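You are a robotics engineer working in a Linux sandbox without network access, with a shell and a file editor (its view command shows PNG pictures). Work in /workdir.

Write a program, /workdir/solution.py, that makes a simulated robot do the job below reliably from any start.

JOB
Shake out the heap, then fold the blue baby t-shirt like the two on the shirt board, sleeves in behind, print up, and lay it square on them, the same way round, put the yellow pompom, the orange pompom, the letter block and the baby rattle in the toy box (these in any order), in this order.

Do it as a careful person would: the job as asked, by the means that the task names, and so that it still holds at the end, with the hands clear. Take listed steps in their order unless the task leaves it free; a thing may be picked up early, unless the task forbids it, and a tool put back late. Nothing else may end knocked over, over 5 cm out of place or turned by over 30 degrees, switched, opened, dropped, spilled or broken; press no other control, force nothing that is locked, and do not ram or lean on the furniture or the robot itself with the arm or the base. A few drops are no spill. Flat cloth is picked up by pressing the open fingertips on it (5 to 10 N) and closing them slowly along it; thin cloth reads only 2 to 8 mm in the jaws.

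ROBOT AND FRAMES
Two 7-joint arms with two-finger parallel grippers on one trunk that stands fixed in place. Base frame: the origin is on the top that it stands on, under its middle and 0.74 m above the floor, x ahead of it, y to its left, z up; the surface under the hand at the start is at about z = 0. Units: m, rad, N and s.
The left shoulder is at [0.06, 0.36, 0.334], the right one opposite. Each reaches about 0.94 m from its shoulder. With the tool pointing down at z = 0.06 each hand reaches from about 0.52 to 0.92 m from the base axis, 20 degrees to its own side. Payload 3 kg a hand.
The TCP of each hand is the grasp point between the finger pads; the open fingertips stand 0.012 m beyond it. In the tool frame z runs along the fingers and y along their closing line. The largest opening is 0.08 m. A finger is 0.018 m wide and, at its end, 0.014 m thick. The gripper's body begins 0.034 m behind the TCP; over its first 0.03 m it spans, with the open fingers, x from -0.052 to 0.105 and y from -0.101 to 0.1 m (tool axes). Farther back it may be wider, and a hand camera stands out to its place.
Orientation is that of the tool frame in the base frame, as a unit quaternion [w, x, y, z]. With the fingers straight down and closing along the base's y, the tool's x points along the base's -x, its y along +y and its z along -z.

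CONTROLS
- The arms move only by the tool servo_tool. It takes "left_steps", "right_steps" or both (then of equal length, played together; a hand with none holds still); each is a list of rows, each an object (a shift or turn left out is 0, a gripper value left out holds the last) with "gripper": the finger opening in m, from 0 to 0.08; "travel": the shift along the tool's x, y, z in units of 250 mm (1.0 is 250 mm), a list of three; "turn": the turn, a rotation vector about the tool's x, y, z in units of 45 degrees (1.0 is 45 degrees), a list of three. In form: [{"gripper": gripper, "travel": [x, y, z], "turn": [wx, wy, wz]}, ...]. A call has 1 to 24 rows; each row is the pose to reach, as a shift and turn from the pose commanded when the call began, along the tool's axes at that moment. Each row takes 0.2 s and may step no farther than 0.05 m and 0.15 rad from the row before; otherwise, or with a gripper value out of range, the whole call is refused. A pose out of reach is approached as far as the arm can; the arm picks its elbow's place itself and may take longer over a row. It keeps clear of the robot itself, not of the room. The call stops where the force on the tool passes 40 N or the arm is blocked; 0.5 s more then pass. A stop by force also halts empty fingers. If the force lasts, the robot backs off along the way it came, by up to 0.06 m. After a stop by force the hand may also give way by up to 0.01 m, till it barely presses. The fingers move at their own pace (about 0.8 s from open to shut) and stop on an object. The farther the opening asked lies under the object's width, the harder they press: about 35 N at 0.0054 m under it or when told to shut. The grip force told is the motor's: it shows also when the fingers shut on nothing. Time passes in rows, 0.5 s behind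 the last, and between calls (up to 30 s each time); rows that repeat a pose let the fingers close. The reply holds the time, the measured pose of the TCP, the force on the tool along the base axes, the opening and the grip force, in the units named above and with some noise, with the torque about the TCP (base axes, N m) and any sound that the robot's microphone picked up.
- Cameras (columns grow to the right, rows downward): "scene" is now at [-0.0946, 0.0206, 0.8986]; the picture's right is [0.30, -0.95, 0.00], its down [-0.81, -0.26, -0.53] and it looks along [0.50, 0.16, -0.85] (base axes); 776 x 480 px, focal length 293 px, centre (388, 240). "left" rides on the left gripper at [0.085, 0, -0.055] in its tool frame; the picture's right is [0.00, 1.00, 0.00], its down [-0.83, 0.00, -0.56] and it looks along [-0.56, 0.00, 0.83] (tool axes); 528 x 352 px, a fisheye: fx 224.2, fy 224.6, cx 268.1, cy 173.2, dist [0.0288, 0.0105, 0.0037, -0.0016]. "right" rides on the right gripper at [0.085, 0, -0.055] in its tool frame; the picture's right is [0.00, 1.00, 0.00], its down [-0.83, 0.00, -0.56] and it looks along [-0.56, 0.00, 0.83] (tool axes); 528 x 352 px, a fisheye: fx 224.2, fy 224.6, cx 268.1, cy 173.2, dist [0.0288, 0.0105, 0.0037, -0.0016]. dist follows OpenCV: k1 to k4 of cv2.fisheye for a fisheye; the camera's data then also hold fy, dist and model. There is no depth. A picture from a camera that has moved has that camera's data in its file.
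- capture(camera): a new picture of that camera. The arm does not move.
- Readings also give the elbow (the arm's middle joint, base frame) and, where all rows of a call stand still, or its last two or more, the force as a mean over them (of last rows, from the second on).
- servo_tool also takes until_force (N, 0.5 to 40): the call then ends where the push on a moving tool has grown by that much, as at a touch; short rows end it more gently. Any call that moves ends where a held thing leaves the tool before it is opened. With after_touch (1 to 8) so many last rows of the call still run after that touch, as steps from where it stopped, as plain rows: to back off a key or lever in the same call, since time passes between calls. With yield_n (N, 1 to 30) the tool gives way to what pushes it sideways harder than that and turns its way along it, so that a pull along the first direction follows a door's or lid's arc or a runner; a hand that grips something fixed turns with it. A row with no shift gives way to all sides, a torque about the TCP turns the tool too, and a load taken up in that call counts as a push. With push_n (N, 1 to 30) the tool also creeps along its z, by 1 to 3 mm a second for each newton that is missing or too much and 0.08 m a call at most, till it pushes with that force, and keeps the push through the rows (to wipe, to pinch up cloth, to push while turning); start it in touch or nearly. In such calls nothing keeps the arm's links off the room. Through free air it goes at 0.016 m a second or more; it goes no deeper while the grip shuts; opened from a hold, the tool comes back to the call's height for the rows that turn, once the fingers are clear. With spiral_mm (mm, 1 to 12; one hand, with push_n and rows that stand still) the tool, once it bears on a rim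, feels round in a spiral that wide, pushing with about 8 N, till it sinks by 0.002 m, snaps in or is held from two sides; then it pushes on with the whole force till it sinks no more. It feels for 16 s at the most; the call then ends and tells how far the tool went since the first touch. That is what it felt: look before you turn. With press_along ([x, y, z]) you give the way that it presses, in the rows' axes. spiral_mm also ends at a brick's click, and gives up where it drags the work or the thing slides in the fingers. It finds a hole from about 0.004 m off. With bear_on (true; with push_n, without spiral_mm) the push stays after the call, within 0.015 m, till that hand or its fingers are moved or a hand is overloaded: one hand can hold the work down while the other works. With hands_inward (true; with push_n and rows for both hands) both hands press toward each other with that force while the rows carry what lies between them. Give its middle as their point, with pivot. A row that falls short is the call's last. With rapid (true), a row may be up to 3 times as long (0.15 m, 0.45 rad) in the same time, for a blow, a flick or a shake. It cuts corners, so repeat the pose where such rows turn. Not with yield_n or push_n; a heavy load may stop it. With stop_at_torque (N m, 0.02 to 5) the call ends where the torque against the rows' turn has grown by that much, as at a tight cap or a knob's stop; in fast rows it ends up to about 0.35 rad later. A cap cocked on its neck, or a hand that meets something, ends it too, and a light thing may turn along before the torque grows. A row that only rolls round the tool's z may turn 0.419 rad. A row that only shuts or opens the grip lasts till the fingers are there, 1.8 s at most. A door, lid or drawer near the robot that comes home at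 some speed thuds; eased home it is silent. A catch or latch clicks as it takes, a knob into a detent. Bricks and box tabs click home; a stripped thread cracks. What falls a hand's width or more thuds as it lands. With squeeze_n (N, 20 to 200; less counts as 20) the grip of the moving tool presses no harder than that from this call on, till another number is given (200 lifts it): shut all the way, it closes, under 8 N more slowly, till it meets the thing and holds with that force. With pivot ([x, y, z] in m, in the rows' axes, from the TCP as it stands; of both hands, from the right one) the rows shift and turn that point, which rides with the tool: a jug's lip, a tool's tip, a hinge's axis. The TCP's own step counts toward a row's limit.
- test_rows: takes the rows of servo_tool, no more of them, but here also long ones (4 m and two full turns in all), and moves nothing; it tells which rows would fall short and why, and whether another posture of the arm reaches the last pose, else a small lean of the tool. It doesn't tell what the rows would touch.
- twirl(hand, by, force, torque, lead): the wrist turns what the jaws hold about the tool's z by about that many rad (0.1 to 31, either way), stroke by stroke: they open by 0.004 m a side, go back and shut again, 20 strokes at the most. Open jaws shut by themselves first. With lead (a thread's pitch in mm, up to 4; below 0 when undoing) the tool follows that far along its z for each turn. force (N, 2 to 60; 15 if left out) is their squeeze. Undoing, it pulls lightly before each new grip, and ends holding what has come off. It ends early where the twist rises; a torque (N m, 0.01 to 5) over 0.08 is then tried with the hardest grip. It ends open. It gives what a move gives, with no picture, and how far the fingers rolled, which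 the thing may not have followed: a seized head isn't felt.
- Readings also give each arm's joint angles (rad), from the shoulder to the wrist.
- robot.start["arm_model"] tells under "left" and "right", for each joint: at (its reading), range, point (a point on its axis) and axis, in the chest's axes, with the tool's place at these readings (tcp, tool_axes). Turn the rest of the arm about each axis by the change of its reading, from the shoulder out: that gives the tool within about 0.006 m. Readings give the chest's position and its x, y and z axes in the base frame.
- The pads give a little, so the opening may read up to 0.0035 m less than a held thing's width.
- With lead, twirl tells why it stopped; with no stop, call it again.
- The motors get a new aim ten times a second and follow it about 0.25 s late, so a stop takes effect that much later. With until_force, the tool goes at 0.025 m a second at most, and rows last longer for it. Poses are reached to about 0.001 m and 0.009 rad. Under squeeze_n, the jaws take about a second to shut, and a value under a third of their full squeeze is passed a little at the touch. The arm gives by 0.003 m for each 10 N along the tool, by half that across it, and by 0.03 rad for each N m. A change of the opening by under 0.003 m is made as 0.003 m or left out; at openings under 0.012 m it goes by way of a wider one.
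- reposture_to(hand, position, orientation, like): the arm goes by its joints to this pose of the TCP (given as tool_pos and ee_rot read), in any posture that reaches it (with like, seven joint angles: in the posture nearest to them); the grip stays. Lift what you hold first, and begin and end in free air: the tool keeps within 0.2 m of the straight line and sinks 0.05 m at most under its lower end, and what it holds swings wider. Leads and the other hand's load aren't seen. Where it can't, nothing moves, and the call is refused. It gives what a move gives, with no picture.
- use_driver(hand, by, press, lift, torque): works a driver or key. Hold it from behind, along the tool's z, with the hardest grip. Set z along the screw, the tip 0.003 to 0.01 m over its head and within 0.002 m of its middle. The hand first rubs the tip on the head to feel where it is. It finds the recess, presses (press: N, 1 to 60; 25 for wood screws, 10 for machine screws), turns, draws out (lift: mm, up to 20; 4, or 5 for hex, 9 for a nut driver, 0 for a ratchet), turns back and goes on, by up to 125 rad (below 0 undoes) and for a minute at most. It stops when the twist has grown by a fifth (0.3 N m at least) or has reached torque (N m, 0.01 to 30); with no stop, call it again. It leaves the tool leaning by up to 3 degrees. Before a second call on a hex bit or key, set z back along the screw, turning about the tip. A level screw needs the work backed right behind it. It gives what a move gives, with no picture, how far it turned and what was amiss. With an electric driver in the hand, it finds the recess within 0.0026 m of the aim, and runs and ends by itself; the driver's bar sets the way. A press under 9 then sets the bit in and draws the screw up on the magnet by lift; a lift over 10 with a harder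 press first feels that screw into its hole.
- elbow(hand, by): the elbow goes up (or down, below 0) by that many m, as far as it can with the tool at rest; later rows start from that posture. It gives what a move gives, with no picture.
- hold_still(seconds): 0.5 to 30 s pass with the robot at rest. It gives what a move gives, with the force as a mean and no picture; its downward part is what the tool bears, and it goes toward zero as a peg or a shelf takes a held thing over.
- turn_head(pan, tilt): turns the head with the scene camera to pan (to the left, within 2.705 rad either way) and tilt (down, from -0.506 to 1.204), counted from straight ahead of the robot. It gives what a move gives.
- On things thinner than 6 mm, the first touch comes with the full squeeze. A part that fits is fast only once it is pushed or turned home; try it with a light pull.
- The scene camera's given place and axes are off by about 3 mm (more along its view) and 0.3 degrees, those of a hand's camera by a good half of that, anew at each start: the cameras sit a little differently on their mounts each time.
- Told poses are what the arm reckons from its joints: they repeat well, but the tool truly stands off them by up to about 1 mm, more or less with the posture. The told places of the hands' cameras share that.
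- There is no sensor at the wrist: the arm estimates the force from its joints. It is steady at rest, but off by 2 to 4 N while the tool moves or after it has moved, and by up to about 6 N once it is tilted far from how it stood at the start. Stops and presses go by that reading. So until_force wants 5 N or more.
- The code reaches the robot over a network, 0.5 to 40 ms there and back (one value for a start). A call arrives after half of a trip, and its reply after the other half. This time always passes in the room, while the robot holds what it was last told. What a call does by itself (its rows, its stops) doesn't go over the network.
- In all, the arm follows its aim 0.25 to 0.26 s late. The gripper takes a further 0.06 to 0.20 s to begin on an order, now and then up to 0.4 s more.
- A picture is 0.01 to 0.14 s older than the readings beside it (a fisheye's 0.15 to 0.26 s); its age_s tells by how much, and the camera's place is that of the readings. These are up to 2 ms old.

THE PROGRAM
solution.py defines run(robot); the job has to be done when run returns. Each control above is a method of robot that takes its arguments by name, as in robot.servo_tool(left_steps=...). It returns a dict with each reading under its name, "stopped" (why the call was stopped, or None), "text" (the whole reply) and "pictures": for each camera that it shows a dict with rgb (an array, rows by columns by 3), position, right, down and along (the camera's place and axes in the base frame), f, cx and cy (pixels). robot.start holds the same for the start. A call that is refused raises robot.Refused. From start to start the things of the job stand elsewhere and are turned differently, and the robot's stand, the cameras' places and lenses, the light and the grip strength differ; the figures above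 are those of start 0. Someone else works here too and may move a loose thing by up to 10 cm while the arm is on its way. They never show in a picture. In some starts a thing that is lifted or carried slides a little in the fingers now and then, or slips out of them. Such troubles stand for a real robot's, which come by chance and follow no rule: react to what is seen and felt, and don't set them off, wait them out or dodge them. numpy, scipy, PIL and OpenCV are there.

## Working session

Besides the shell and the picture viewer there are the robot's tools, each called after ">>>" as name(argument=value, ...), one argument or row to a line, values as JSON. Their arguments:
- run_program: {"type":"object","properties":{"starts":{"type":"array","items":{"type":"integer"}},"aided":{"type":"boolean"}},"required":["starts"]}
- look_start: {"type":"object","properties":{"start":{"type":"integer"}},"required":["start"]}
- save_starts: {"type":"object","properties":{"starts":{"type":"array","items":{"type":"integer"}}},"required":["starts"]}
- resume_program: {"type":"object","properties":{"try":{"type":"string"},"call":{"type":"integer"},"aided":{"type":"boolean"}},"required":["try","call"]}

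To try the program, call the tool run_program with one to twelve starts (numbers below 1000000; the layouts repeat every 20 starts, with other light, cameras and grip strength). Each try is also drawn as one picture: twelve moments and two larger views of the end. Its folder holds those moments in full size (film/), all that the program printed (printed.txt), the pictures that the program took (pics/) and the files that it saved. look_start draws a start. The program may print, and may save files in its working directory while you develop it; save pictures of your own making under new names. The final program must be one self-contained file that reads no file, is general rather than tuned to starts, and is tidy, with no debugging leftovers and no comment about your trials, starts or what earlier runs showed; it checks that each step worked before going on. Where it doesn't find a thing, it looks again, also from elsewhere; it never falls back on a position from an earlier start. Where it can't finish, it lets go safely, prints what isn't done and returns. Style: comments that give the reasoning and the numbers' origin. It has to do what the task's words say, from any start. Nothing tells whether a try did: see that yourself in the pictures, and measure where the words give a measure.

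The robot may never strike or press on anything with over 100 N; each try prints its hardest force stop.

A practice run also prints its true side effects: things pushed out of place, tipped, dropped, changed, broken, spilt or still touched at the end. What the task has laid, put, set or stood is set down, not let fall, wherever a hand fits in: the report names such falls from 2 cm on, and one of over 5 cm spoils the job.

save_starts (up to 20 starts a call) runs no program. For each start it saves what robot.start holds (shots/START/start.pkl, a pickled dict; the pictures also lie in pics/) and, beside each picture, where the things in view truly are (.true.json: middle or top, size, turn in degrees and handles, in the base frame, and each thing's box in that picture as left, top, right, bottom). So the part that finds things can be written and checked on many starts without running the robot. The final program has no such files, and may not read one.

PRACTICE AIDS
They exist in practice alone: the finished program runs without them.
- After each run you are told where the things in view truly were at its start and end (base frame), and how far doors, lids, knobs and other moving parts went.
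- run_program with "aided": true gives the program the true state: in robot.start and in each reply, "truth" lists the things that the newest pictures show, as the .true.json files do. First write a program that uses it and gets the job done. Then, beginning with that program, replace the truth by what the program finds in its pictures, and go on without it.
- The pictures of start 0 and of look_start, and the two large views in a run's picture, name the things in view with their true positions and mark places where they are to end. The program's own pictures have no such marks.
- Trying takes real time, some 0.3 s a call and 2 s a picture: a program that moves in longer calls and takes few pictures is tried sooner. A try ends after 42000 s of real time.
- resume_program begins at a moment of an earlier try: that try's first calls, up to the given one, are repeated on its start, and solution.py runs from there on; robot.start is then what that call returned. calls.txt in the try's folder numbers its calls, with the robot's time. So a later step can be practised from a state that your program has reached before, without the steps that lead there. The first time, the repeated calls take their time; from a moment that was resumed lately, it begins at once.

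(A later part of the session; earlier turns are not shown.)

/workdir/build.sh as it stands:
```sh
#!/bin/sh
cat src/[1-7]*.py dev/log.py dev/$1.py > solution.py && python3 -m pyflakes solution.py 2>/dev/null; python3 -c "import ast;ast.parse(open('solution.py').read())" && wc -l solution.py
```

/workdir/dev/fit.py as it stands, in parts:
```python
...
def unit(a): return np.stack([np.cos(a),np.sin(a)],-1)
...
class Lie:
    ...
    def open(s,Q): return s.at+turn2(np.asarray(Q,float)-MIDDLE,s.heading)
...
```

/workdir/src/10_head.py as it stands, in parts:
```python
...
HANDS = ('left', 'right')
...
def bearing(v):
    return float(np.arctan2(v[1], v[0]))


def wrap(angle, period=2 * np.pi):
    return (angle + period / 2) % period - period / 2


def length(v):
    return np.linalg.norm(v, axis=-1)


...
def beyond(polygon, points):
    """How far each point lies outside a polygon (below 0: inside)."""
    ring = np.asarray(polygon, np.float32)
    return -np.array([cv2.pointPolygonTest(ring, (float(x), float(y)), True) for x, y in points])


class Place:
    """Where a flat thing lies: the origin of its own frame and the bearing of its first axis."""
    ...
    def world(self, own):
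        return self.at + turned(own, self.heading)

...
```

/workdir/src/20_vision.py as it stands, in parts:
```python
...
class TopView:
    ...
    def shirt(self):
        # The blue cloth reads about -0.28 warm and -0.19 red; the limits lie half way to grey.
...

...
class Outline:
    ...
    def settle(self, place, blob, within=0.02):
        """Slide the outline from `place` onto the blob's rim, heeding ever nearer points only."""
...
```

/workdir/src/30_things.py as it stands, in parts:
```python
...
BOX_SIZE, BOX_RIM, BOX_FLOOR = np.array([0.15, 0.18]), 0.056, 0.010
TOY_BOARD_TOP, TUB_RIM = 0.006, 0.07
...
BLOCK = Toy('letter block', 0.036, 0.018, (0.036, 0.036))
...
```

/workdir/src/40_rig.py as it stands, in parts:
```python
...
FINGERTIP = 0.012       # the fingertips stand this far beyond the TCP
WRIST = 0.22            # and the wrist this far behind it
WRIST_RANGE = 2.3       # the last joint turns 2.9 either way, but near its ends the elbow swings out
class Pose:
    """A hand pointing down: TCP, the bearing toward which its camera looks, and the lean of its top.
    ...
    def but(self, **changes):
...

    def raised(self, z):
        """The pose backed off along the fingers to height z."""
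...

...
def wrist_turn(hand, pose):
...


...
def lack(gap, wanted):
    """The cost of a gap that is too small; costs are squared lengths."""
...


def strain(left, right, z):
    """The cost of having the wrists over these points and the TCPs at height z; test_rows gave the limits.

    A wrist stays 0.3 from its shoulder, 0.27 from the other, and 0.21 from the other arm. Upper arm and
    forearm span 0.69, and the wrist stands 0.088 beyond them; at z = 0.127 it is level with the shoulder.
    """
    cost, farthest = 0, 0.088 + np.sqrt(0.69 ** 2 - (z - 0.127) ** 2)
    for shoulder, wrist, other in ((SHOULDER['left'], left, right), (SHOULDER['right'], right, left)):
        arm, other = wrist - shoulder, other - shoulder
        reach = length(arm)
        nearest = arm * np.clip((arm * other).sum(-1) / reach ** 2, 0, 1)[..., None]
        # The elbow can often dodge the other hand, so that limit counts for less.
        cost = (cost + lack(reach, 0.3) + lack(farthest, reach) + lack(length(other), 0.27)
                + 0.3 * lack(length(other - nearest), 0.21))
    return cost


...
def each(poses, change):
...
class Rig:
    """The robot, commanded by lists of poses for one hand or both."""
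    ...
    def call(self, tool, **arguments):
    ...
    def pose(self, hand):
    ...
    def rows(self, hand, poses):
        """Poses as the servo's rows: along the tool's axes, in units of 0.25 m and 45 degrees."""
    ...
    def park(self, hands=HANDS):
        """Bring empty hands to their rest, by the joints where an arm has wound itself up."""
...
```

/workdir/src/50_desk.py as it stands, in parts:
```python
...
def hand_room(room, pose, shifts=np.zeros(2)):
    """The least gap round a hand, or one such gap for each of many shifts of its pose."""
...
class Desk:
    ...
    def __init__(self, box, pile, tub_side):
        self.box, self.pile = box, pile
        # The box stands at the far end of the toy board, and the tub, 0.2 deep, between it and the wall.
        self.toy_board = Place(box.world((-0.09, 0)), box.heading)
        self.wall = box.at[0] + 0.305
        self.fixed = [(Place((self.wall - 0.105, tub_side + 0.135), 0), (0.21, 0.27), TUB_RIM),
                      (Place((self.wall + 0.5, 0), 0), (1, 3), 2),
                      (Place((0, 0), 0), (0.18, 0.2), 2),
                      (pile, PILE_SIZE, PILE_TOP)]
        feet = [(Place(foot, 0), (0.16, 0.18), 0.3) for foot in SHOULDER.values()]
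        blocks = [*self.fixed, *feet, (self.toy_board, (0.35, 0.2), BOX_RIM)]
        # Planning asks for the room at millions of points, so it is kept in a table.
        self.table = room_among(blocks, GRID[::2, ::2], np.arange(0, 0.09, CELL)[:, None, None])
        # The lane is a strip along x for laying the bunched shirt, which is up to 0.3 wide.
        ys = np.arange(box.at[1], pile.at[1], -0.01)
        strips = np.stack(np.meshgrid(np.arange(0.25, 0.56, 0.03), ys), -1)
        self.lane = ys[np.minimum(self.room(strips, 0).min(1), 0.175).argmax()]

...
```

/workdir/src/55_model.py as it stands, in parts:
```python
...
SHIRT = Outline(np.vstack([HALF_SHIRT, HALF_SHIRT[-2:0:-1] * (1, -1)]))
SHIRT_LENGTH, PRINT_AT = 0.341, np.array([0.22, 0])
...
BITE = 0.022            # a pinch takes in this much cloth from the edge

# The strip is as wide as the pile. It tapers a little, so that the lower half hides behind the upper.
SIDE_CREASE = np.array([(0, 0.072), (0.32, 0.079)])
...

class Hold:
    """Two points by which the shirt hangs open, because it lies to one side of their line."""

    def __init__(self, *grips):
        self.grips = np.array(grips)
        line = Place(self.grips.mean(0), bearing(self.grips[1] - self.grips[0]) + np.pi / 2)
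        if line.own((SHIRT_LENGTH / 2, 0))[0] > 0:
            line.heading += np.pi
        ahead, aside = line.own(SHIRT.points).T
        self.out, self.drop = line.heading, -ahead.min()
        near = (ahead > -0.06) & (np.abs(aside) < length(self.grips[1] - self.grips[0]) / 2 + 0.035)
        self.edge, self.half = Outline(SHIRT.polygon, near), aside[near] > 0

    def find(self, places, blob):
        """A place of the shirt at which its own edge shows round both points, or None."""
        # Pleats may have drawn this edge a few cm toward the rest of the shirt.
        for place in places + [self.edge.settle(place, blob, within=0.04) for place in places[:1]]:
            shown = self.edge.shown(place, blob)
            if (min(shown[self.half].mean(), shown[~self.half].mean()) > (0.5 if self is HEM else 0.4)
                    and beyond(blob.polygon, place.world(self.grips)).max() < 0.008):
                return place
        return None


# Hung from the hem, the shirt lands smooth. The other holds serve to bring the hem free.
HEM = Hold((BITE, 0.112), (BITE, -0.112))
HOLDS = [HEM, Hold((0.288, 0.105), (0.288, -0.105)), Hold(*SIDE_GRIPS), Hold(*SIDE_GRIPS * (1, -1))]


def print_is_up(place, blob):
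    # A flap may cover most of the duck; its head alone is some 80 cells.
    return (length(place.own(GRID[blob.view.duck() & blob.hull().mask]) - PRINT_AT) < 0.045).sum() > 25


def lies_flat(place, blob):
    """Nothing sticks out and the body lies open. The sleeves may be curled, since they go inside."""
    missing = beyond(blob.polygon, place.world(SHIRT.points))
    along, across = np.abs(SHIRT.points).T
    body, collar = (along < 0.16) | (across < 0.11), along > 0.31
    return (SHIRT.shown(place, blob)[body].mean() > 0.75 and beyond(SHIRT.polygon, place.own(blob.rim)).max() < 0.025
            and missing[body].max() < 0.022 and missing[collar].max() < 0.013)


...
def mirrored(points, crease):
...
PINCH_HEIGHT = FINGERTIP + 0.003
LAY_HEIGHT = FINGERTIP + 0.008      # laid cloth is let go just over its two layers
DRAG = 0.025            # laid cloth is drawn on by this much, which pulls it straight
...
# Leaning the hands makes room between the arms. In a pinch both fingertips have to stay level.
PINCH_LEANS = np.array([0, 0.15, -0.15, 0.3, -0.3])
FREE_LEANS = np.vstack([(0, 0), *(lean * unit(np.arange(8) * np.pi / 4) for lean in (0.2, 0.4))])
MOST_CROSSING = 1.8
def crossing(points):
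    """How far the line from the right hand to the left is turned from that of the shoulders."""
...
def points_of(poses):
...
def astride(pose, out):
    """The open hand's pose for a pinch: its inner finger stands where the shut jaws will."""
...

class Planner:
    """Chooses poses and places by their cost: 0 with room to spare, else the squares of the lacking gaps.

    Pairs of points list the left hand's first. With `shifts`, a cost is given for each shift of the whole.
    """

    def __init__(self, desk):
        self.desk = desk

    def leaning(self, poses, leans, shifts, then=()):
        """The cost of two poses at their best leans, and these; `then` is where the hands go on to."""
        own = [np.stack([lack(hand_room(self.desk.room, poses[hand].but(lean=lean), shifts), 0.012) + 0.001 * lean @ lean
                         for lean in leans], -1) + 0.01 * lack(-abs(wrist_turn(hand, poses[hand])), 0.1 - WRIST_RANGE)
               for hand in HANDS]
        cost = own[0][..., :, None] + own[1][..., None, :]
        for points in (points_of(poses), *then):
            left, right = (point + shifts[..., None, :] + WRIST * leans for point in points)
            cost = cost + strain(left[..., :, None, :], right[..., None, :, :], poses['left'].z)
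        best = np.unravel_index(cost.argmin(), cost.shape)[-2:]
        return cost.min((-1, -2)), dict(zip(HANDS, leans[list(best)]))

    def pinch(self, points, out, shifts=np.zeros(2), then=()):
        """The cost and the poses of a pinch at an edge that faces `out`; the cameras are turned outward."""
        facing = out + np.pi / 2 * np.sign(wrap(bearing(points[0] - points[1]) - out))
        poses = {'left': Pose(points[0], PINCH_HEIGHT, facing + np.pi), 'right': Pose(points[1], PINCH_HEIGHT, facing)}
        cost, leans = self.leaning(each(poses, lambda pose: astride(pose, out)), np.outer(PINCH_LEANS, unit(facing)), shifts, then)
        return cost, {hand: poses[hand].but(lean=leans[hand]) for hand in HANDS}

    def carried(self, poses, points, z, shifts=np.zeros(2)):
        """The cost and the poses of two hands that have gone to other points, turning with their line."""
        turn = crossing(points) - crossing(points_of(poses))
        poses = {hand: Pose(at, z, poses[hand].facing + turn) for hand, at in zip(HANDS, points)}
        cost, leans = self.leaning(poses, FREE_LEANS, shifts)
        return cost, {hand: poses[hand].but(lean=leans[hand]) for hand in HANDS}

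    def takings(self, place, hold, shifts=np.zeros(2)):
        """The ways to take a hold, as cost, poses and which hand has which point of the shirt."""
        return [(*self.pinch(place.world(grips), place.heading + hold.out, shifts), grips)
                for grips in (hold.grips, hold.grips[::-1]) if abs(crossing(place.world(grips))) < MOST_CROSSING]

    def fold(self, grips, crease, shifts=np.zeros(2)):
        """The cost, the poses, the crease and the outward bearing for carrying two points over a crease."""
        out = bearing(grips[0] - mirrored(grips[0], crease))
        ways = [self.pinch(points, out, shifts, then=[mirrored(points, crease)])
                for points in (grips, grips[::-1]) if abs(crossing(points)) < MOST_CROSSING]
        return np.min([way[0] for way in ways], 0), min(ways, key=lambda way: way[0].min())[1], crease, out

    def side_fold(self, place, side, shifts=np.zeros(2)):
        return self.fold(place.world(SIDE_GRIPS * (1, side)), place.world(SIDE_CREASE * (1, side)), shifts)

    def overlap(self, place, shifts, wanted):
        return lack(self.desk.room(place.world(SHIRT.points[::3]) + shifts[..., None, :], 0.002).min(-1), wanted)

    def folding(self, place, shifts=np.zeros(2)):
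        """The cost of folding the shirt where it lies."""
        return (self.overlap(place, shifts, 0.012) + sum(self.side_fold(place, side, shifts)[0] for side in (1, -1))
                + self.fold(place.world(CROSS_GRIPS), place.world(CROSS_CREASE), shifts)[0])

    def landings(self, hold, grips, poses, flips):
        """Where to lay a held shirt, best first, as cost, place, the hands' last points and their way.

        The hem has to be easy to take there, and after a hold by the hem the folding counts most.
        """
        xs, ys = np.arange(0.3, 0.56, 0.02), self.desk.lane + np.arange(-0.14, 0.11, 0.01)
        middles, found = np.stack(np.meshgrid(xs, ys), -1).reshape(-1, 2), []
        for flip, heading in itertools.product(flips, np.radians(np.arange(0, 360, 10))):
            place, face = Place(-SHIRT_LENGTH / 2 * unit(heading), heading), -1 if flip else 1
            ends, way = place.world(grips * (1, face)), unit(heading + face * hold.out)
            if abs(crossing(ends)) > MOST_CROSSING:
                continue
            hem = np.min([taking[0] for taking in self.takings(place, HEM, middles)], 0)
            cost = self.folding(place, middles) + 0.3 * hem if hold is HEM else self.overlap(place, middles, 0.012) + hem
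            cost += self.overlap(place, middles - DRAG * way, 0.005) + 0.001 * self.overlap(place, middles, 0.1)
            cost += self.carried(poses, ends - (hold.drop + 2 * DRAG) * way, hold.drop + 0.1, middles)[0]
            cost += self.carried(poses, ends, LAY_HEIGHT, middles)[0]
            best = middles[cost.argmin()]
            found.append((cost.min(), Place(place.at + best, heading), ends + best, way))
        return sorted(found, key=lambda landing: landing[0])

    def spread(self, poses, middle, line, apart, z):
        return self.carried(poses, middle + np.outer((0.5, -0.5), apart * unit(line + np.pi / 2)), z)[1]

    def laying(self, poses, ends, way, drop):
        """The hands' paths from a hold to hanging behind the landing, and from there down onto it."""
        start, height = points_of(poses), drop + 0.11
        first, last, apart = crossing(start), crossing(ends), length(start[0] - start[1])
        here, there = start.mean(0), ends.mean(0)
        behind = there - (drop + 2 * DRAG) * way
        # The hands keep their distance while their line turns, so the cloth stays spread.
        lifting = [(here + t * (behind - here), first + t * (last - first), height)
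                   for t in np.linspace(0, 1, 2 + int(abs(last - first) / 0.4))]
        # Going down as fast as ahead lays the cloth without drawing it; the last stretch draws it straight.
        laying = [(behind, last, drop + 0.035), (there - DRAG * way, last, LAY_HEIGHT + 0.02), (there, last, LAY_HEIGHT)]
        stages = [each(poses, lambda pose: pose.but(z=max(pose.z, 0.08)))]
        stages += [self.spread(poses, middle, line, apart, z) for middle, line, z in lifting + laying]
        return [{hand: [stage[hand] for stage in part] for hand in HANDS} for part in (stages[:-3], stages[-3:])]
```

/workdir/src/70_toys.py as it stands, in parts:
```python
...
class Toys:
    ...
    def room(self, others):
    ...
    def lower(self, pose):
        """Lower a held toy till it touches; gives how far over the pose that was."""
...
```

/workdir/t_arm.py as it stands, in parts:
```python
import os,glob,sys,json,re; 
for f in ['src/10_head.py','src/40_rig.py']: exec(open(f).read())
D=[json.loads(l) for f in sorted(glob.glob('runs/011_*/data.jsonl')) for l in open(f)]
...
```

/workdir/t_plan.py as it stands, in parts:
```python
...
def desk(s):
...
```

```bash
cd /workdir; python3 - <<'E'
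import re
p='src/55_model.py'; s=open(p).read()
a=s.index('# The strip is as wide as the pile.'); b=s.index('class Hold:')
s=s[:a]+'''# The strip is about as wide as the pile; folds close up 0.006 inside these creases. It tapers a
# little, so that the lower half hides under the upper.
SIDE_CREASE = np.array([(0, 0.080), (0.32, 0.086)])
SIDE_GRIPS = np.array([(0.022, 0.128 - BITE), (0.232, 0.206 - BITE)])
# The cross fold leaves the upper half as long as the pile, after its bend has taken up some 0.01.
# Its grips lie far out on the shoulders, where they hold the folded-in sleeves too.
CROSS_CREASE = np.array([(0.156, 0), (0.156, 1)])
CROSS_GRIPS = np.array([(0.305, 0.066), (0.305, -0.066)])


'''+s[b:]
a=s.index('    def find(self, places, blob):'); b=s.index('def print_is_up')
s=s[:a]+'''    def find(self, places, blob):
        """A place of the shirt at which its own edge shows round both points, or None."""
        # Pleats may have drawn this edge a few cm toward the rest of the shirt. With three quarters
        # of the shirt open, an edge that is off the outline is only wavy.
        for place in places + [self.edge.settle(place, blob, within=0.04) for place in places[:1]]:
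            shown = self.edge.shown(place, blob)
            least = 0 if blob.area > 0.075 and place is places[0] else 0.5 if self is HEM else 0.4
            if (min(shown[self.half].mean(), shown[~self.half].mean()) >= least
                    and beyond(blob.polygon, place.world(self.grips)).max() < 0.012):
                return place
        return None


# Hung from the hem, the shirt lands smooth. The other holds serve to bring the hem free.
HEM, SHOULDERS = Hold((BITE, 0.112), (BITE, -0.112)), Hold((0.288, 0.105), (0.288, -0.105))
HOLDS = [HEM, SHOULDERS, Hold(*SIDE_GRIPS), Hold(*SIDE_GRIPS * (1, -1))]
# The two corners that lie farthest apart; the half with the shoulders hangs lower.
DIAGONAL = Hold((0.02, -0.11), (0.235, 0.19))


'''+s[b:]
s=s.replace("missing[body].max() < 0.022 and missing[collar].max() < 0.013)","missing[body].max() < 0.024 and missing[collar].max() < 0.02)")
s=s.replace("body].mean() > 0.75 and","body].mean() > 0.7 and")
s=s.replace("PINCH_LEANS = np.array([0, 0.15, -0.15, 0.3, -0.3])","PINCH_LEANS = np.array([0, 0.12, -0.12, 0.24, -0.24, 0.34, -0.34])")
a=s.index('class Planner:'); b=s.index('    def spread(')
s=s[:a]+'''class Planner:
    """Chooses poses and places by their cost: 0 with room to spare, else the squares of the lacking gaps.

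    Pairs of points list the left hand's first. With `shifts`, a cost is given for each shift of the whole.
    """

    def __init__(self, desk):
        self.desk = desk

    def crowding(self, hand, pose, shifts):
        """The cost of one pose. The limits of the arms are set on the safe side, those of the room are not."""
        gap = np.minimum(hand_room(self.desk.room, pose, shifts), self.desk.room(pose.at + shifts, pose.z - FINGERTIP) - 0.01)
        return 9 * lack(gap, 0.012) + 0.001 * pose.lean @ pose.lean + 0.01 * lack(-abs(wrist_turn(hand, pose)), 0.1 - WRIST_RANGE)

    def leaning(self, stages, leans, shifts):
        """The cost of both hands' poses in some stages, at their best leans, and the best few pairs of leans."""
        cost = 0
        for poses in stages:
            own = [np.stack([self.crowding(hand, poses[hand].but(lean=lean), shifts) for lean in leans], -1) for hand in HANDS]
            left, right = (poses[hand].at + shifts[..., None, :] + WRIST * leans for hand in HANDS)
            cost = (cost + own[0][..., :, None] + own[1][..., None, :]
                    + strain(left[..., :, None, :], right[..., None, :, :], poses['left'].z))
        ranks = cost.reshape(-1, len(leans) ** 2).min(0).argsort()[:8]
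        return cost.min((-1, -2)), [dict(zip(HANDS, leans[list(divmod(rank, len(leans)))])) for rank in ranks]

    def pinch(self, points, out, shifts=np.zeros(2), then=None):
        """The cost of a pinch at an edge that faces `out`, and its best few pairs of poses.

        The cameras are turned outward. `then` are points to which the hands go on.
        """
        facing = out + np.pi / 2 * np.sign(wrap(bearing(points[0] - points[1]) - out))
        poses = {'left': Pose(points[0], PINCH_HEIGHT, facing + np.pi), 'right': Pose(points[1], PINCH_HEIGHT, facing)}
        stages = [each(poses, lambda pose: astride(pose, out))]
        if then is not None:
            stages.append({hand: poses[hand].but(at=at, z=2 * PINCH_HEIGHT) for hand, at in zip(HANDS, then)})
        cost, ranks = self.leaning(stages, np.outer(PINCH_LEANS, unit(facing)), shifts)
        return cost, [{hand: poses[hand].but(lean=leans[hand]) for hand in HANDS} for leans in ranks]

    def carried(self, poses, points, z, shifts=np.zeros(2)):
        """The cost and the poses of two hands that have gone to other points, turning with their line."""
        turn = crossing(points) - crossing(points_of(poses))
        poses = {hand: Pose(at, z, poses[hand].facing + turn) for hand, at in zip(HANDS, points)}
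        cost, ranks = self.leaning([poses], FREE_LEANS, shifts)
        return cost, {hand: poses[hand].but(lean=ranks[0][hand]) for hand in HANDS}

    def takings(self, place, hold, shifts=np.zeros(2)):
        """The ways to take a hold, as cost, pairs of poses and which hand has which point of the shirt."""
        return [(*self.pinch(place.world(grips), place.heading + hold.out, shifts), grips)
                for grips in (hold.grips, hold.grips[::-1]) if abs(crossing(place.world(grips))) < MOST_CROSSING]

    def taking(self, place, hold, shifts):
        return np.min([taking[0] for taking in self.takings(place, hold, shifts)], 0)

    def fold(self, grips, crease, shifts=np.zeros(2)):
        """The cost, pairs of poses and the outward bearing for carrying two points over a crease."""
        out = bearing(grips[0] - mirrored(grips[0], crease))
        ways = [self.pinch(points, out, shifts, then=mirrored(points, crease))
                for points in (grips, grips[::-1]) if abs(crossing(points)) < MOST_CROSSING]
        return np.min([way[0] for way in ways], 0), min(ways, key=lambda way: way[0].min())[1], out

    def overlap(self, points, shifts, wanted):
        return lack(self.desk.room(points + shifts[..., None, :], 0.002).min(-1), wanted)

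    def folding(self, place, shifts=np.zeros(2)):
        """The cost of folding the shirt where it lies, and of turning the right wrist to tow it off."""
        towing = Pose(place.world(CROSS_CREASE[0]) + shifts.reshape(-1, 2).mean(0), 0, place.heading + np.pi / 2)
        return (sum(self.fold(place.world(grips), place.world(crease), shifts)[0] for grips, crease in FOLDS)
                + 0.03 * lack(-abs(wrist_turn('right', towing)), 0.2 - WRIST_RANGE))

    def landings(self, hold, grips, poses, flips):
        """Where to lay a held shirt, best first, as cost, place, the hands' last points and their way.

        The next hold has to be easy to take there; after a hold by the hem, the folding counts most.
        """
        xs, ys = np.arange(0.3, 0.56, 0.02), self.desk.lane + np.arange(-0.14, 0.11, 0.01)
        middles, found = np.stack(np.meshgrid(xs, ys), -1).reshape(-1, 2), []
        for flip, heading in itertools.product(flips, np.radians(np.arange(0, 360, 10))):
            place, face = Place(-SHIRT_LENGTH / 2 * unit(heading), heading), -1 if flip else 1
            ends, way = place.world(grips * (1, face)), unit(heading + face * hold.out)
            if abs(crossing(ends)) > MOST_CROSSING:
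                continue
            lies = [place]
            if hold is DIAGONAL:
                # It isn't known which hand has the sleeve, so the mirror image is as likely.
                lies.append(Place(mirrored(place.at, ends.mean(0) + np.outer((0, 1), way)), 2 * bearing(way) - heading))
            cost = 0
            for lie in lies:
                cloth = lie.world(SHIRT.points[::3])
                cloth = cloth[(cloth - ends[0]) @ way < 0.03]
                cost += (self.overlap(cloth, middles, 0.012) + self.overlap(cloth, middles - DRAG * way, 0.005)
                         + 0.001 * self.overlap(cloth, middles, 0.1)) / len(lies)
                if hold is HEM:
                    cost += self.folding(lie, middles) + 0.2 * self.taking(lie, HEM, middles)
                else:
                    cost += self.taking(lie, SHOULDERS if hold is DIAGONAL else HEM, middles) / len(lies)
            cost += self.carried(poses, ends - (hold.drop + 2 * DRAG) * way, hold.drop + 0.1, middles)[0]
            cost += self.carried(poses, ends, LAY_HEIGHT, middles)[0]
            best = middles[cost.argmin()]
            found.append((cost.min(), Place(place.at + best, heading), ends + best, way))
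        return sorted(found, key=lambda landing: landing[0])

'''+s[b:]
s=s.replace('''CROSS_GRIPS = np.array([(0.305, 0.066), (0.305, -0.066)])
''','''CROSS_GRIPS = np.array([(0.305, 0.066), (0.305, -0.066)])
FOLDS = [(SIDE_GRIPS, SIDE_CREASE), (SIDE_GRIPS * (1, -1), SIDE_CREASE * (1, -1)), (CROSS_GRIPS, CROSS_CREASE)]
''')
open(p,'w').write(s)
p='src/40_rig.py'; s=open(p).read()
s=s.replace("0.27 from the other, and 0.21","0.25 from the other, and 0.21").replace("lack(length(other), 0.27)","lack(length(other), 0.27)")
open(p,'w').write(s)
E
grep -n "def strain" -A16 src/40_rig.py
```

```text
61:def strain(left, right, z):
62-    """The cost of having the wrists over these points and the TCPs at height z; test_rows gave the limits.
63-
64-    A wrist stays 0.3 from its shoulder, 0.25 from the other, and 0.21 from the other arm. Upper arm and
65-    forearm span 0.69, and the wrist stands 0.088 beyond them; at z = 0.127 it is level with the shoulder.
66-    """
67-    cost, farthest = 0, 0.088 + np.sqrt(0.69 ** 2 - (z - 0.127) ** 2)
68-    for shoulder, wrist, other in ((SHOULDER['left'], left, right), (SHOULDER['right'], right, left)):
69-        arm, other = wrist - shoulder, other - shoulder
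70-        reach = length(arm)
71-        nearest = arm * np.clip((arm * other).sum(-1) / reach ** 2, 0, 1)[..., None]
72-        # The elbow can often dodge the other hand, so that limit counts for less.
73-        cost = (cost + lack(reach, 0.3) + lack(farthest, reach) + lack(length(other), 0.27)
74-                + 0.3 * lack(length(other - nearest), 0.21))
75-    return cost
76-
77-
```

```bash
cd /workdir; sed -i 's/A wrist stays 0.3 from its shoulder, 0.25 from the other, and 0.21 from the other arm. Upper arm and/A wrist stays 0.3 from its shoulder, 0.27 from the other one, and 0.21 from the other arm. Upper arm and/' src/40_rig.py
cat > dev/t_land.py <<'E'
import sys; exec(open('/workdir/t_plan.py').read().split("if __name__")[0])
f=lambda c,p:f'{np.sqrt(c)*1000:3.0f} {p.world((0.17,0))[0]:.2f},{p.world((0.17,0))[1]:5.2f} {np.degrees(p.heading):3.0f}'
for s in map(int,sys.argv[1:]):
    d=desk(s); P=Planner(d); out=f'{s:2d}'; t=time.time()
    poses={'left':Pose((0.3,d.lane+0.22),0.36,0.9+np.pi+0.9),'right':Pose((0.6,d.lane-0.02),0.36,0.9-0.9)}
    poses['left'].facing=-0.7; poses['right'].facing=-0.7
    c,p,ends,way=P.landings(DIAGONAL,DIAGONAL.grips,poses,(0,1))[0]; out+=f' st {np.sqrt(c)*1000:3.0f} {ends.mean(0).round(2)} {np.degrees(bearing(way)):4.0f}'
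    c,poses,grips=min(P.takings(p,SHOULDERS),key=lambda t:t[0]); out+=f' take {np.sqrt(c)*1000:3.0f}'
    c,p,ends,way=P.landings(SHOULDERS,grips,poses[0],(0,1))[0]; out+=' | sh '+f(c,p)
    c,poses,grips=min(P.takings(p,HEM),key=lambda t:t[0])
    for flip in (0,1):
        c,q,_,_=P.landings(HEM,grips,poses[0],[flip])[0]; out+=' | '+f(c,q)+' f'+str([int(1000*np.sqrt(P.fold(q.world(g),q.world(k))[0])) for g,k in FOLDS])
    print(out,round(time.time()-t),flush=True)
E
for g in "0 2 3 5 7 8 9 10 1 4" "11 12 13 14 16 17 18 19 6 15"; do python3 dev/t_land.py $g & done; wait
```

```text
 0 st  13 [ 0.33 -0.26] -124 take   1 | sh   6 0.54,-0.21   0 |  95 0.40,-0.17 310 f[57, 30, 33] |  80 0.42,-0.18 210 f[31, 59, 29] 17
11 st  14 [ 0.35 -0.28] -124 take   6 | sh   6 0.54,-0.23   0 | 135 0.44,-0.18 320 f[91, 17, 51] | 118 0.46,-0.21 230 f[29, 64, 87] 18
 2 st  12 [ 0.44 -0.18]  -86 take   2 | sh   7 0.50,-0.10   0 | 107 0.42,-0.05 310 f[59, 30, 63] | 104 0.42,-0.07 240 f[7, 56, 65] 15
12 st   8 [ 0.47 -0.18]  -76 take   0 | sh   1 0.44,-0.11 180 |  24 0.44,-0.13 220 f[5, 5, 20] |  28 0.44,-0.13 330 f[9, 24, 11] 18
 3 st  13 [ 0.33 -0.27] -124 take   1 | sh   7 0.54,-0.21   0 |  87 0.38,-0.20 310 f[24, 49, 25] |  66 0.42,-0.20 210 f[44, 36, 23] 16
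13 st  10 [ 0.47 -0.19]  -76 take   4 | sh   6 0.50,-0.09 340 |  80 0.40,-0.14 320 f[13, 46, 23] |  69 0.42,-0.12 230 f[0, 25, 41] 14
14 st  13 [ 0.33 -0.26] -124 take   1 | sh   7 0.54,-0.23   0 |  78 0.42,-0.19 320 f[17, 42, 23] |  73 0.46,-0.18 230 f[11, 13, 63] 14
 5 st  16 [ 0.31 -0.27] -124 take   6 | sh  13 0.38,-0.19 180 | 103 0.40,-0.20 210 f[33, 63, 56] | 104 0.40,-0.17 310 f[59, 30, 35] 18
16 st  12 [ 0.49 -0.23]  -76 take   0 | sh   6 0.52,-0.12 340 |  92 0.44,-0.16  50 f[43, 60, 49] |  57 0.44,-0.17 220 f[17, 31, 34] 14
 7 st  19 [ 0.51 -0.28]  -56 take  11 | sh  12 0.50,-0.19  20 | 106 0.40,-0.16 310 f[59, 30, 49] | 113 0.46,-0.20 240 f[4, 23, 87] 16
17 st  18 [ 0.37 -0.24] -124 take   6 | sh   7 0.54,-0.17   0 | 119 0.42,-0.14 300 f[56, 52, 53] | 112 0.48,-0.17 240 f[0, 56, 82] 13
 8 st  12 [ 0.46 -0.2 ]  -86 take   2 | sh   9 0.36,-0.06 190 | 128 0.42,-0.07 240 f[23, 56, 79] | 110 0.44,-0.09  20 f[90, 35, 37] 15
18 st  13 [ 0.37 -0.25] -124 take   6 | sh   7 0.54,-0.22   0 | 122 0.46,-0.15 310 f[64, 24, 41] |  96 0.48,-0.21 240 f[16, 18, 84] 18
 9 st  13 [ 0.37 -0.25] -124 take   6 | sh   6 0.54,-0.23   0 | 106 0.40,-0.17 310 f[61, 29, 36] |  88 0.44,-0.19 210 f[50, 58, 28] 16
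19 st  12 [ 0.37 -0.24] -124 take   1 | sh   7 0.54,-0.21   0 |  85 0.38,-0.19 310 f[21, 49, 26] |  76 0.46,-0.19 230 f[16, 20, 65] 14
10 st   8 [ 0.47 -0.18]  -76 take   3 | sh   2 0.54,-0.11   0 |  65 0.46,-0.12  60 f[16, 28, 49] |  57 0.48,-0.12 220 f[17, 36, 27] 17
 6 st  13 [ 0.37 -0.25] -124 take   6 | sh   6 0.54,-0.23   0 | 106 0.40,-0.17 310 f[61, 29, 36] |  90 0.42,-0.19 210 f[40, 60, 36] 18
 1 st  13 [ 0.37 -0.24] -124 take   6 | sh  10 0.54,-0.18   0 | 105 0.40,-0.15 310 f[60, 33, 50] | 106 0.46,-0.18 230 f[14, 57, 77] 15
15 st  13 [ 0.46 -0.21]  -86 take   2 | sh   6 0.50,-0.10 340 |  65 0.42,-0.16 320 f[17, 32, 15] |  39 0.44,-0.16 220 f[8, 10, 24] 18
 4 st  16 [ 0.49 -0.25]  -76 take   3 | sh  15 0.38,-0.16 170 | 124 0.38,-0.11 220 f[11, 93, 44] | 105 0.40,-0.14 310 f[60, 33, 49] 18
```

```bash
cd /workdir; cat > dev/t_brk.py <<'E'
import sys; exec(open('/workdir/t_plan.py').read().split("if __name__")[0])
np.set_printoptions(precision=3,suppress=True,linewidth=200)
def brk(s,x,y,h):
    d=desk(s); P=Planner(d); h=np.radians(h); p=Place(np.array((x,y))-0.17*unit(h),h); print('layout',s,'box',d.box.at,'pile',d.pile.at)
    for g,k in FOLDS:
        c,poses,out=P.fold(p.world(g),p.world(k)); poses=poses[0]; o=f'  {np.sqrt(c)*1000:3.0f}'
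        for st in (each(poses,lambda q:astride(q,out)),each(poses,lambda q:q.but(at=mirrored(q.at,p.world(k)),z=0.03))):
            w=[st[h].at+WRIST*st[h].lean for h in HANDS]
            o+=' | '+' '.join(f'{st[h].at} ln{length(st[h].lean):.2f} rm{hand_room(d.room,st[h])*1000:3.0f} wr{wrist_turn(h,st[h]):4.1f}' for h in HANDS)+f' strain {np.sqrt(strain(*w,0.02))*1000:2.0f}'
        print(o)
a=list(map(float,sys.argv[1:]))
for k in range(0,len(a),4): brk(int(a[k]),*a[k+1:k+4])
E
python3 dev/t_brk.py 0 0.40 -0.17 310  0 0.42 -0.18 210  17 0.42 -0.14 300 17 0.48 -0.17 240 11 0.44 -0.18 320
```

```text
layout 0 box [0.472 0.168] pile [ 0.449 -0.544]
   58 | [0.401 0.025] ln0.24 rm -6 wr 0.3 [ 0.596 -0.086] ln0.34 rm 53 wr 1.4 strain 10 | [ 0.347 -0.022] ln0.24 rm 36 wr 0.5 [ 0.431 -0.23 ] ln0.34 rm125 wr 1.6 strain  0
   30 | [ 0.208 -0.137] ln0.00 rm 30 wr 0.8 [ 0.283 -0.348] ln0.34 rm 26 wr 1.8 strain 26 | [ 0.263 -0.093] ln0.00 rm 69 wr 0.7 [ 0.454 -0.211] ln0.34 rm126 wr 1.5 strain  0
   32 | [ 0.55  -0.246] ln0.12 rm125 wr-1.2 [ 0.449 -0.331] ln0.24 rm 32 wr 0.2 strain 10 | [ 0.346 -0.003] ln0.12 rm  6 wr-1.1 [ 0.245 -0.088] ln0.24 rm 38 wr-0.7 strain 21
layout 0 box [0.472 0.168] pile [ 0.449 -0.544]
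   30 | [ 0.611 -0.215] ln0.00 rm 61 wr-1.4 [ 0.469 -0.387] ln0.00 rm 12 wr 0.2 strain 27 | [ 0.575 -0.154] ln0.00 rm 97 wr-1.4 [ 0.355 -0.2  ] ln0.00 rm120 wr-0.4 strain 12
   60 | [0.485 0.003] ln0.24 rm -6 wr-1.5 [ 0.265 -0.034] ln0.24 rm 16 wr-0.9 strain 15 | [ 0.52  -0.059] ln0.24 rm 36 wr-1.5 [ 0.371 -0.226] ln0.24 rm112 wr-0.3 strain 14
   29 | [ 0.253 -0.2  ] ln0.12 rm 36 wr 0.6 [ 0.319 -0.315] ln0.34 rm 40 wr 1.5 strain 17 | [ 0.528 -0.041] ln0.12 rm  6 wr 0.1 [ 0.594 -0.156] ln0.34 rm 69 wr 1.3 strain  0
layout 17 box [0.468 0.163] pile [ 0.444 -0.431]
   57 | [0.455 0.051] ln0.24 rm -6 wr 0.0 [ 0.627 -0.091] ln0.24 rm 41 wr 1.3 strain  9 | [0.394 0.015] ln0.24 rm 23 wr 0.2 [ 0.44  -0.205] ln0.24 rm 37 wr 1.3 strain  0
   53 | [ 0.237 -0.075] ln0.00 rm 31 wr 0.5 [ 0.274 -0.295] ln0.34 rm  8 wr 1.4 strain 50 | [ 0.299 -0.04 ] ln0.00 rm 35 wr 0.4 [ 0.466 -0.189] ln0.34 rm 54 wr 1.3 strain  0
   54 | [ 0.555 -0.241] ln0.12 rm 53 wr-1.3 [ 0.44  -0.307] ln0.12 rm  0 wr-0.0 strain 25 | [0.396 0.034] ln0.12 rm  6 wr-1.4 [ 0.281 -0.032] ln0.12 rm 23 wr-0.9 strain 24
layout 17 box [0.468 0.163] pile [ 0.444 -0.431]
    0 | [ 0.663 -0.105] ln0.00 rm 13 wr-1.0 [ 0.626 -0.325] ln0.00 rm 30 wr 0.6 strain  0 | [ 0.601 -0.07 ] ln0.00 rm 58 wr-1.0 [ 0.434 -0.219] ln0.00 rm 72 wr 0.3 strain  0
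   57 | [0.445 0.021] ln0.24 rm -6 wr-1.0 [ 0.273 -0.121] ln0.12 rm 82 wr-0.2 strain 11 | [ 0.506 -0.015] ln0.24 rm 36 wr-1.0 [ 0.46  -0.235] ln0.12 rm 36 wr 0.3 strain  8
   83 | [ 0.345 -0.271] ln0.12 rm 39 wr 1.0 [ 0.46  -0.337] ln0.12 rm  0 wr 2.2 strain 64 | [0.504 0.004] ln0.12 rm  6 wr 0.6 [ 0.619 -0.062] ln0.12 rm 45 wr 1.7 strain 34
layout 11 box [0.473 0.12 ] pile [ 0.419 -0.535]
   91 | [0.407 0.012] ln0.00 rm-18 wr 0.5 [ 0.618 -0.063] ln0.24 rm  9 wr 1.6 strain  5 | [ 0.363 -0.043] ln0.00 rm 24 wr 0.6 [ 0.481 -0.234] ln0.24 rm 90 wr 1.8 strain  0
   18 | [ 0.245 -0.181] ln0.34 rm 34 wr 0.9 [ 0.356 -0.376] ln0.00 rm 30 wr 2.1 strain  9 | [ 0.292 -0.127] ln0.34 rm 52 wr 0.8 [ 0.5   -0.211] ln0.00 rm121 wr 1.7 strain  0
   51 | [ 0.601 -0.229] ln0.12 rm 82 wr-1.0 [ 0.516 -0.33 ] ln0.12 rm  4 wr 0.4 strain 34 | [ 0.358 -0.025] ln0.12 rm  6 wr-1.0 [ 0.273 -0.126] ln0.12 rm 68 wr-0.4 strain 22
```

```bash
cd /workdir; python3 - <<'E'
p='src/50_desk.py'; s=open(p).read()
s=s.replace("blocks = [*self.fixed, *feet, (self.toy_board, (0.35, 0.2), BOX_RIM)]","""# The toys lie well inside their board's edge; only the soft pompoms stand higher than the block.
        blocks = [*self.fixed, *feet, (box, BOX_SIZE, BOX_RIM), (self.toy_board, (0.35, 0.2), TOY_BOARD_TOP),
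                  (self.toy_board, (0.35, 0.18), TOY_BOARD_TOP + 2 * BLOCK.half_height)]""")
open(p,'w').write(s)
p='src/55_model.py'; s=open(p).read()
s=s.replace("return 9 * lack(gap, 0.012)","return 9 * lack(gap, 0.01)")
open(p,'w').write(s)
E
for g in "0 2 3 5 7 8 9 10 1 4" "11 12 13 14 16 17 18 19 6 15"; do python3 dev/t_land.py $g & done; wait
```

```text
11 st  13 [ 0.37 -0.29] -124 take   3 | sh   6 0.54,-0.23   0 | 105 0.36,-0.18 320 f[48, 66, 44] |  84 0.40,-0.19 210 f[26, 57, 47] 17
 0 st  13 [ 0.37 -0.24] -124 take   1 | sh   6 0.54,-0.21   0 |  76 0.40,-0.15 320 f[66, 16, 20] |  62 0.46,-0.17 230 f[5, 26, 48] 20
12 st   7 [ 0.45 -0.16]  -76 take   0 | sh   1 0.44,-0.11 180 |  21 0.42,-0.12 220 f[5, 5, 15] |  16 0.40,-0.08  40 f[2, 2, 15] 20
 2 st  11 [ 0.45 -0.17]  -76 take   0 | sh   7 0.50,-0.10   0 |  80 0.40,-0.07  30 f[29, 14, 66] |  79 0.42,-0.07 240 f[2, 7, 61] 22
13 st   8 [ 0.47 -0.18]  -76 take   0 | sh   6 0.50,-0.07 330 |  43 0.40,-0.09  40 f[12, 14, 39] |  48 0.42,-0.11 230 f[0, 7, 36] 14
 3 st  12 [ 0.35 -0.23] -124 take   0 | sh   6 0.42,-0.20 190 |  53 0.38,-0.14 220 f[3, 22, 37] |  67 0.38,-0.17 320 f[30, 38, 33] 17
14 st  13 [ 0.33 -0.26] -124 take   1 | sh   7 0.42,-0.14 310 |  68 0.38,-0.17 310 f[18, 50, 15] |  47 0.38,-0.13 220 f[3, 13, 34] 18
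 5 st  14 [ 0.31 -0.27] -124 take   1 | sh  13 0.38,-0.19 180 |  87 0.40,-0.19 210 f[26, 58, 49] |  84 0.40,-0.16 310 f[53, 30, 24] 14
16 st  10 [ 0.56 -0.19]  -36 take   0 | sh   6 0.52,-0.12 340 |  67 0.42,-0.15  40 f[20, 53, 27] |  43 0.44,-0.16 220 f[11, 26, 27] 14
 7 st  17 [ 0.49 -0.26]  -76 take   4 | sh  12 0.50,-0.19  20 |  86 0.40,-0.15 310 f[55, 32, 43] |  76 0.38,-0.13 220 f[4, 53, 36] 14
17 st  15 [ 0.35 -0.23] -124 take   5 | sh   7 0.54,-0.16   0 |  86 0.38,-0.14 330 f[43, 54, 34] |  94 0.44,-0.15 220 f[5, 52, 68] 13
 8 st  10 [ 0.47 -0.18]  -76 take   5 | sh   9 0.36,-0.06 190 |  94 0.40,-0.06 240 f[8, 29, 59] |  71 0.40,-0.11  30 f[24, 39, 42] 14
18 st  13 [ 0.37 -0.25] -124 take   6 | sh   7 0.54,-0.22   0 | 106 0.46,-0.14 310 f[56, 19, 34] |  79 0.46,-0.19 230 f[20, 10, 69] 15
 9 st  13 [ 0.37 -0.25] -124 take   6 | sh   6 0.54,-0.23   0 |  81 0.40,-0.16 310 f[55, 30, 24] |  65 0.44,-0.16 230 f[0, 28, 50] 14
19 st  12 [ 0.35 -0.23] -124 take   0 | sh   6 0.44,-0.15 310 |  67 0.42,-0.13 310 f[52, 18, 15] |  51 0.38,-0.14 220 f[3, 11, 39] 17
10 st   8 [ 0.47 -0.17]  -76 take   0 | sh   2 0.52,-0.09 350 |  45 0.44,-0.10  50 f[1, 21, 30] |  45 0.46,-0.11 230 f[1, 7, 32] 17
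 6 st  13 [ 0.37 -0.25] -124 take   6 | sh   6 0.54,-0.23   0 |  81 0.40,-0.16 310 f[55, 30, 24] |  65 0.44,-0.16 230 f[0, 28, 50] 14
 1 st  13 [ 0.37 -0.24] -124 take   1 | sh  10 0.54,-0.18   0 |  84 0.40,-0.14 310 f[55, 32, 43] |  66 0.38,-0.13 220 f[3, 34, 40] 15
15 st  10 [ 0.54 -0.17]  -36 take   0 | sh   6 0.48,-0.10 330 |  45 0.40,-0.12  40 f[19, 28, 27] |  35 0.44,-0.16 220 f[8, 5, 24] 16
 4 st  16 [ 0.49 -0.24]  -76 take   0 | sh  14 0.48,-0.14  20 |  81 0.40,-0.13 310 f[53, 33, 43] |  84 0.38,-0.11 220 f[5, 52, 38] 13
```

```bash
cd /workdir; cat > dev/e10.py <<'E'
import pickle,traceback
def run(robot):
    Rig.call=_call
    g=Rig(robot); g.park(); rng=np.random.default_rng(LANE); data=[]; t0=time.time()
    class Free:
        def room(self,p,z): return np.ones(np.broadcast(p[...,0],z).shape)
    P=Planner(Free())
    while time.time()-t0<780 and len(data)<2600:
        h=rng.uniform(0,2*np.pi); p=Place(np.array((rng.uniform(0.34,0.54),rng.uniform(-0.24,0.0)))-0.17*unit(h),h)
        k=rng.integers(4)
        if k<3:
            grips,crease=(p.world(a) for a in FOLDS[k]); c,ranks,out=P.fold(grips,crease)
        else:
            c,ranks,_=min(P.takings(p,HEM),key=lambda t:t[0]); out=h+np.pi; crease=None
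        if np.sqrt(c)>0.13 or (np.sqrt(c)<0.01 and rng.random()<0.7): continue
        poses=ranks[0]
        if rng.random()<0.6: poses={hd:q.but(lean=rng.choice(PINCH_LEANS)*unit(q.facing)) for hd,q in poses.items()}
        st=each(poses,lambda q:astride(q,out))
        goals={hd:[st[hd].raised(0.14),st[hd]]+([] if crease is None else [poses[hd].but(at=(poses[hd].at+mirrored(poses[hd].at,crease))/2,z=0.07),poses[hd].but(at=mirrored(poses[hd].at,crease),z=0.03)]) for hd in HANDS}
        paths=g.paths(goals,step=0.1,turn=0.3); count=len(paths['left']); keep=np.unique(np.linspace(0,count-1,24).round().astype(int))
        try: text=g.call('test_rows',**{hd+'_steps':g.rows(hd,[q[j] for j in keep]) for hd,q in paths.items()})['text']
        except Setback as e: text='REFUSED '+str(e)
        data.append((int(k),p.world((0.17,0)),h,{hd:[vars(q) for q in goals[hd]] for hd in HANDS},{hd:[vars(paths[hd][j]) for j in keep] for hd in HANDS},text))
    pickle.dump(data,open('data.pkl','wb')); print(len(data))
E
./build.sh e10
```

```text
1498 solution.py
```

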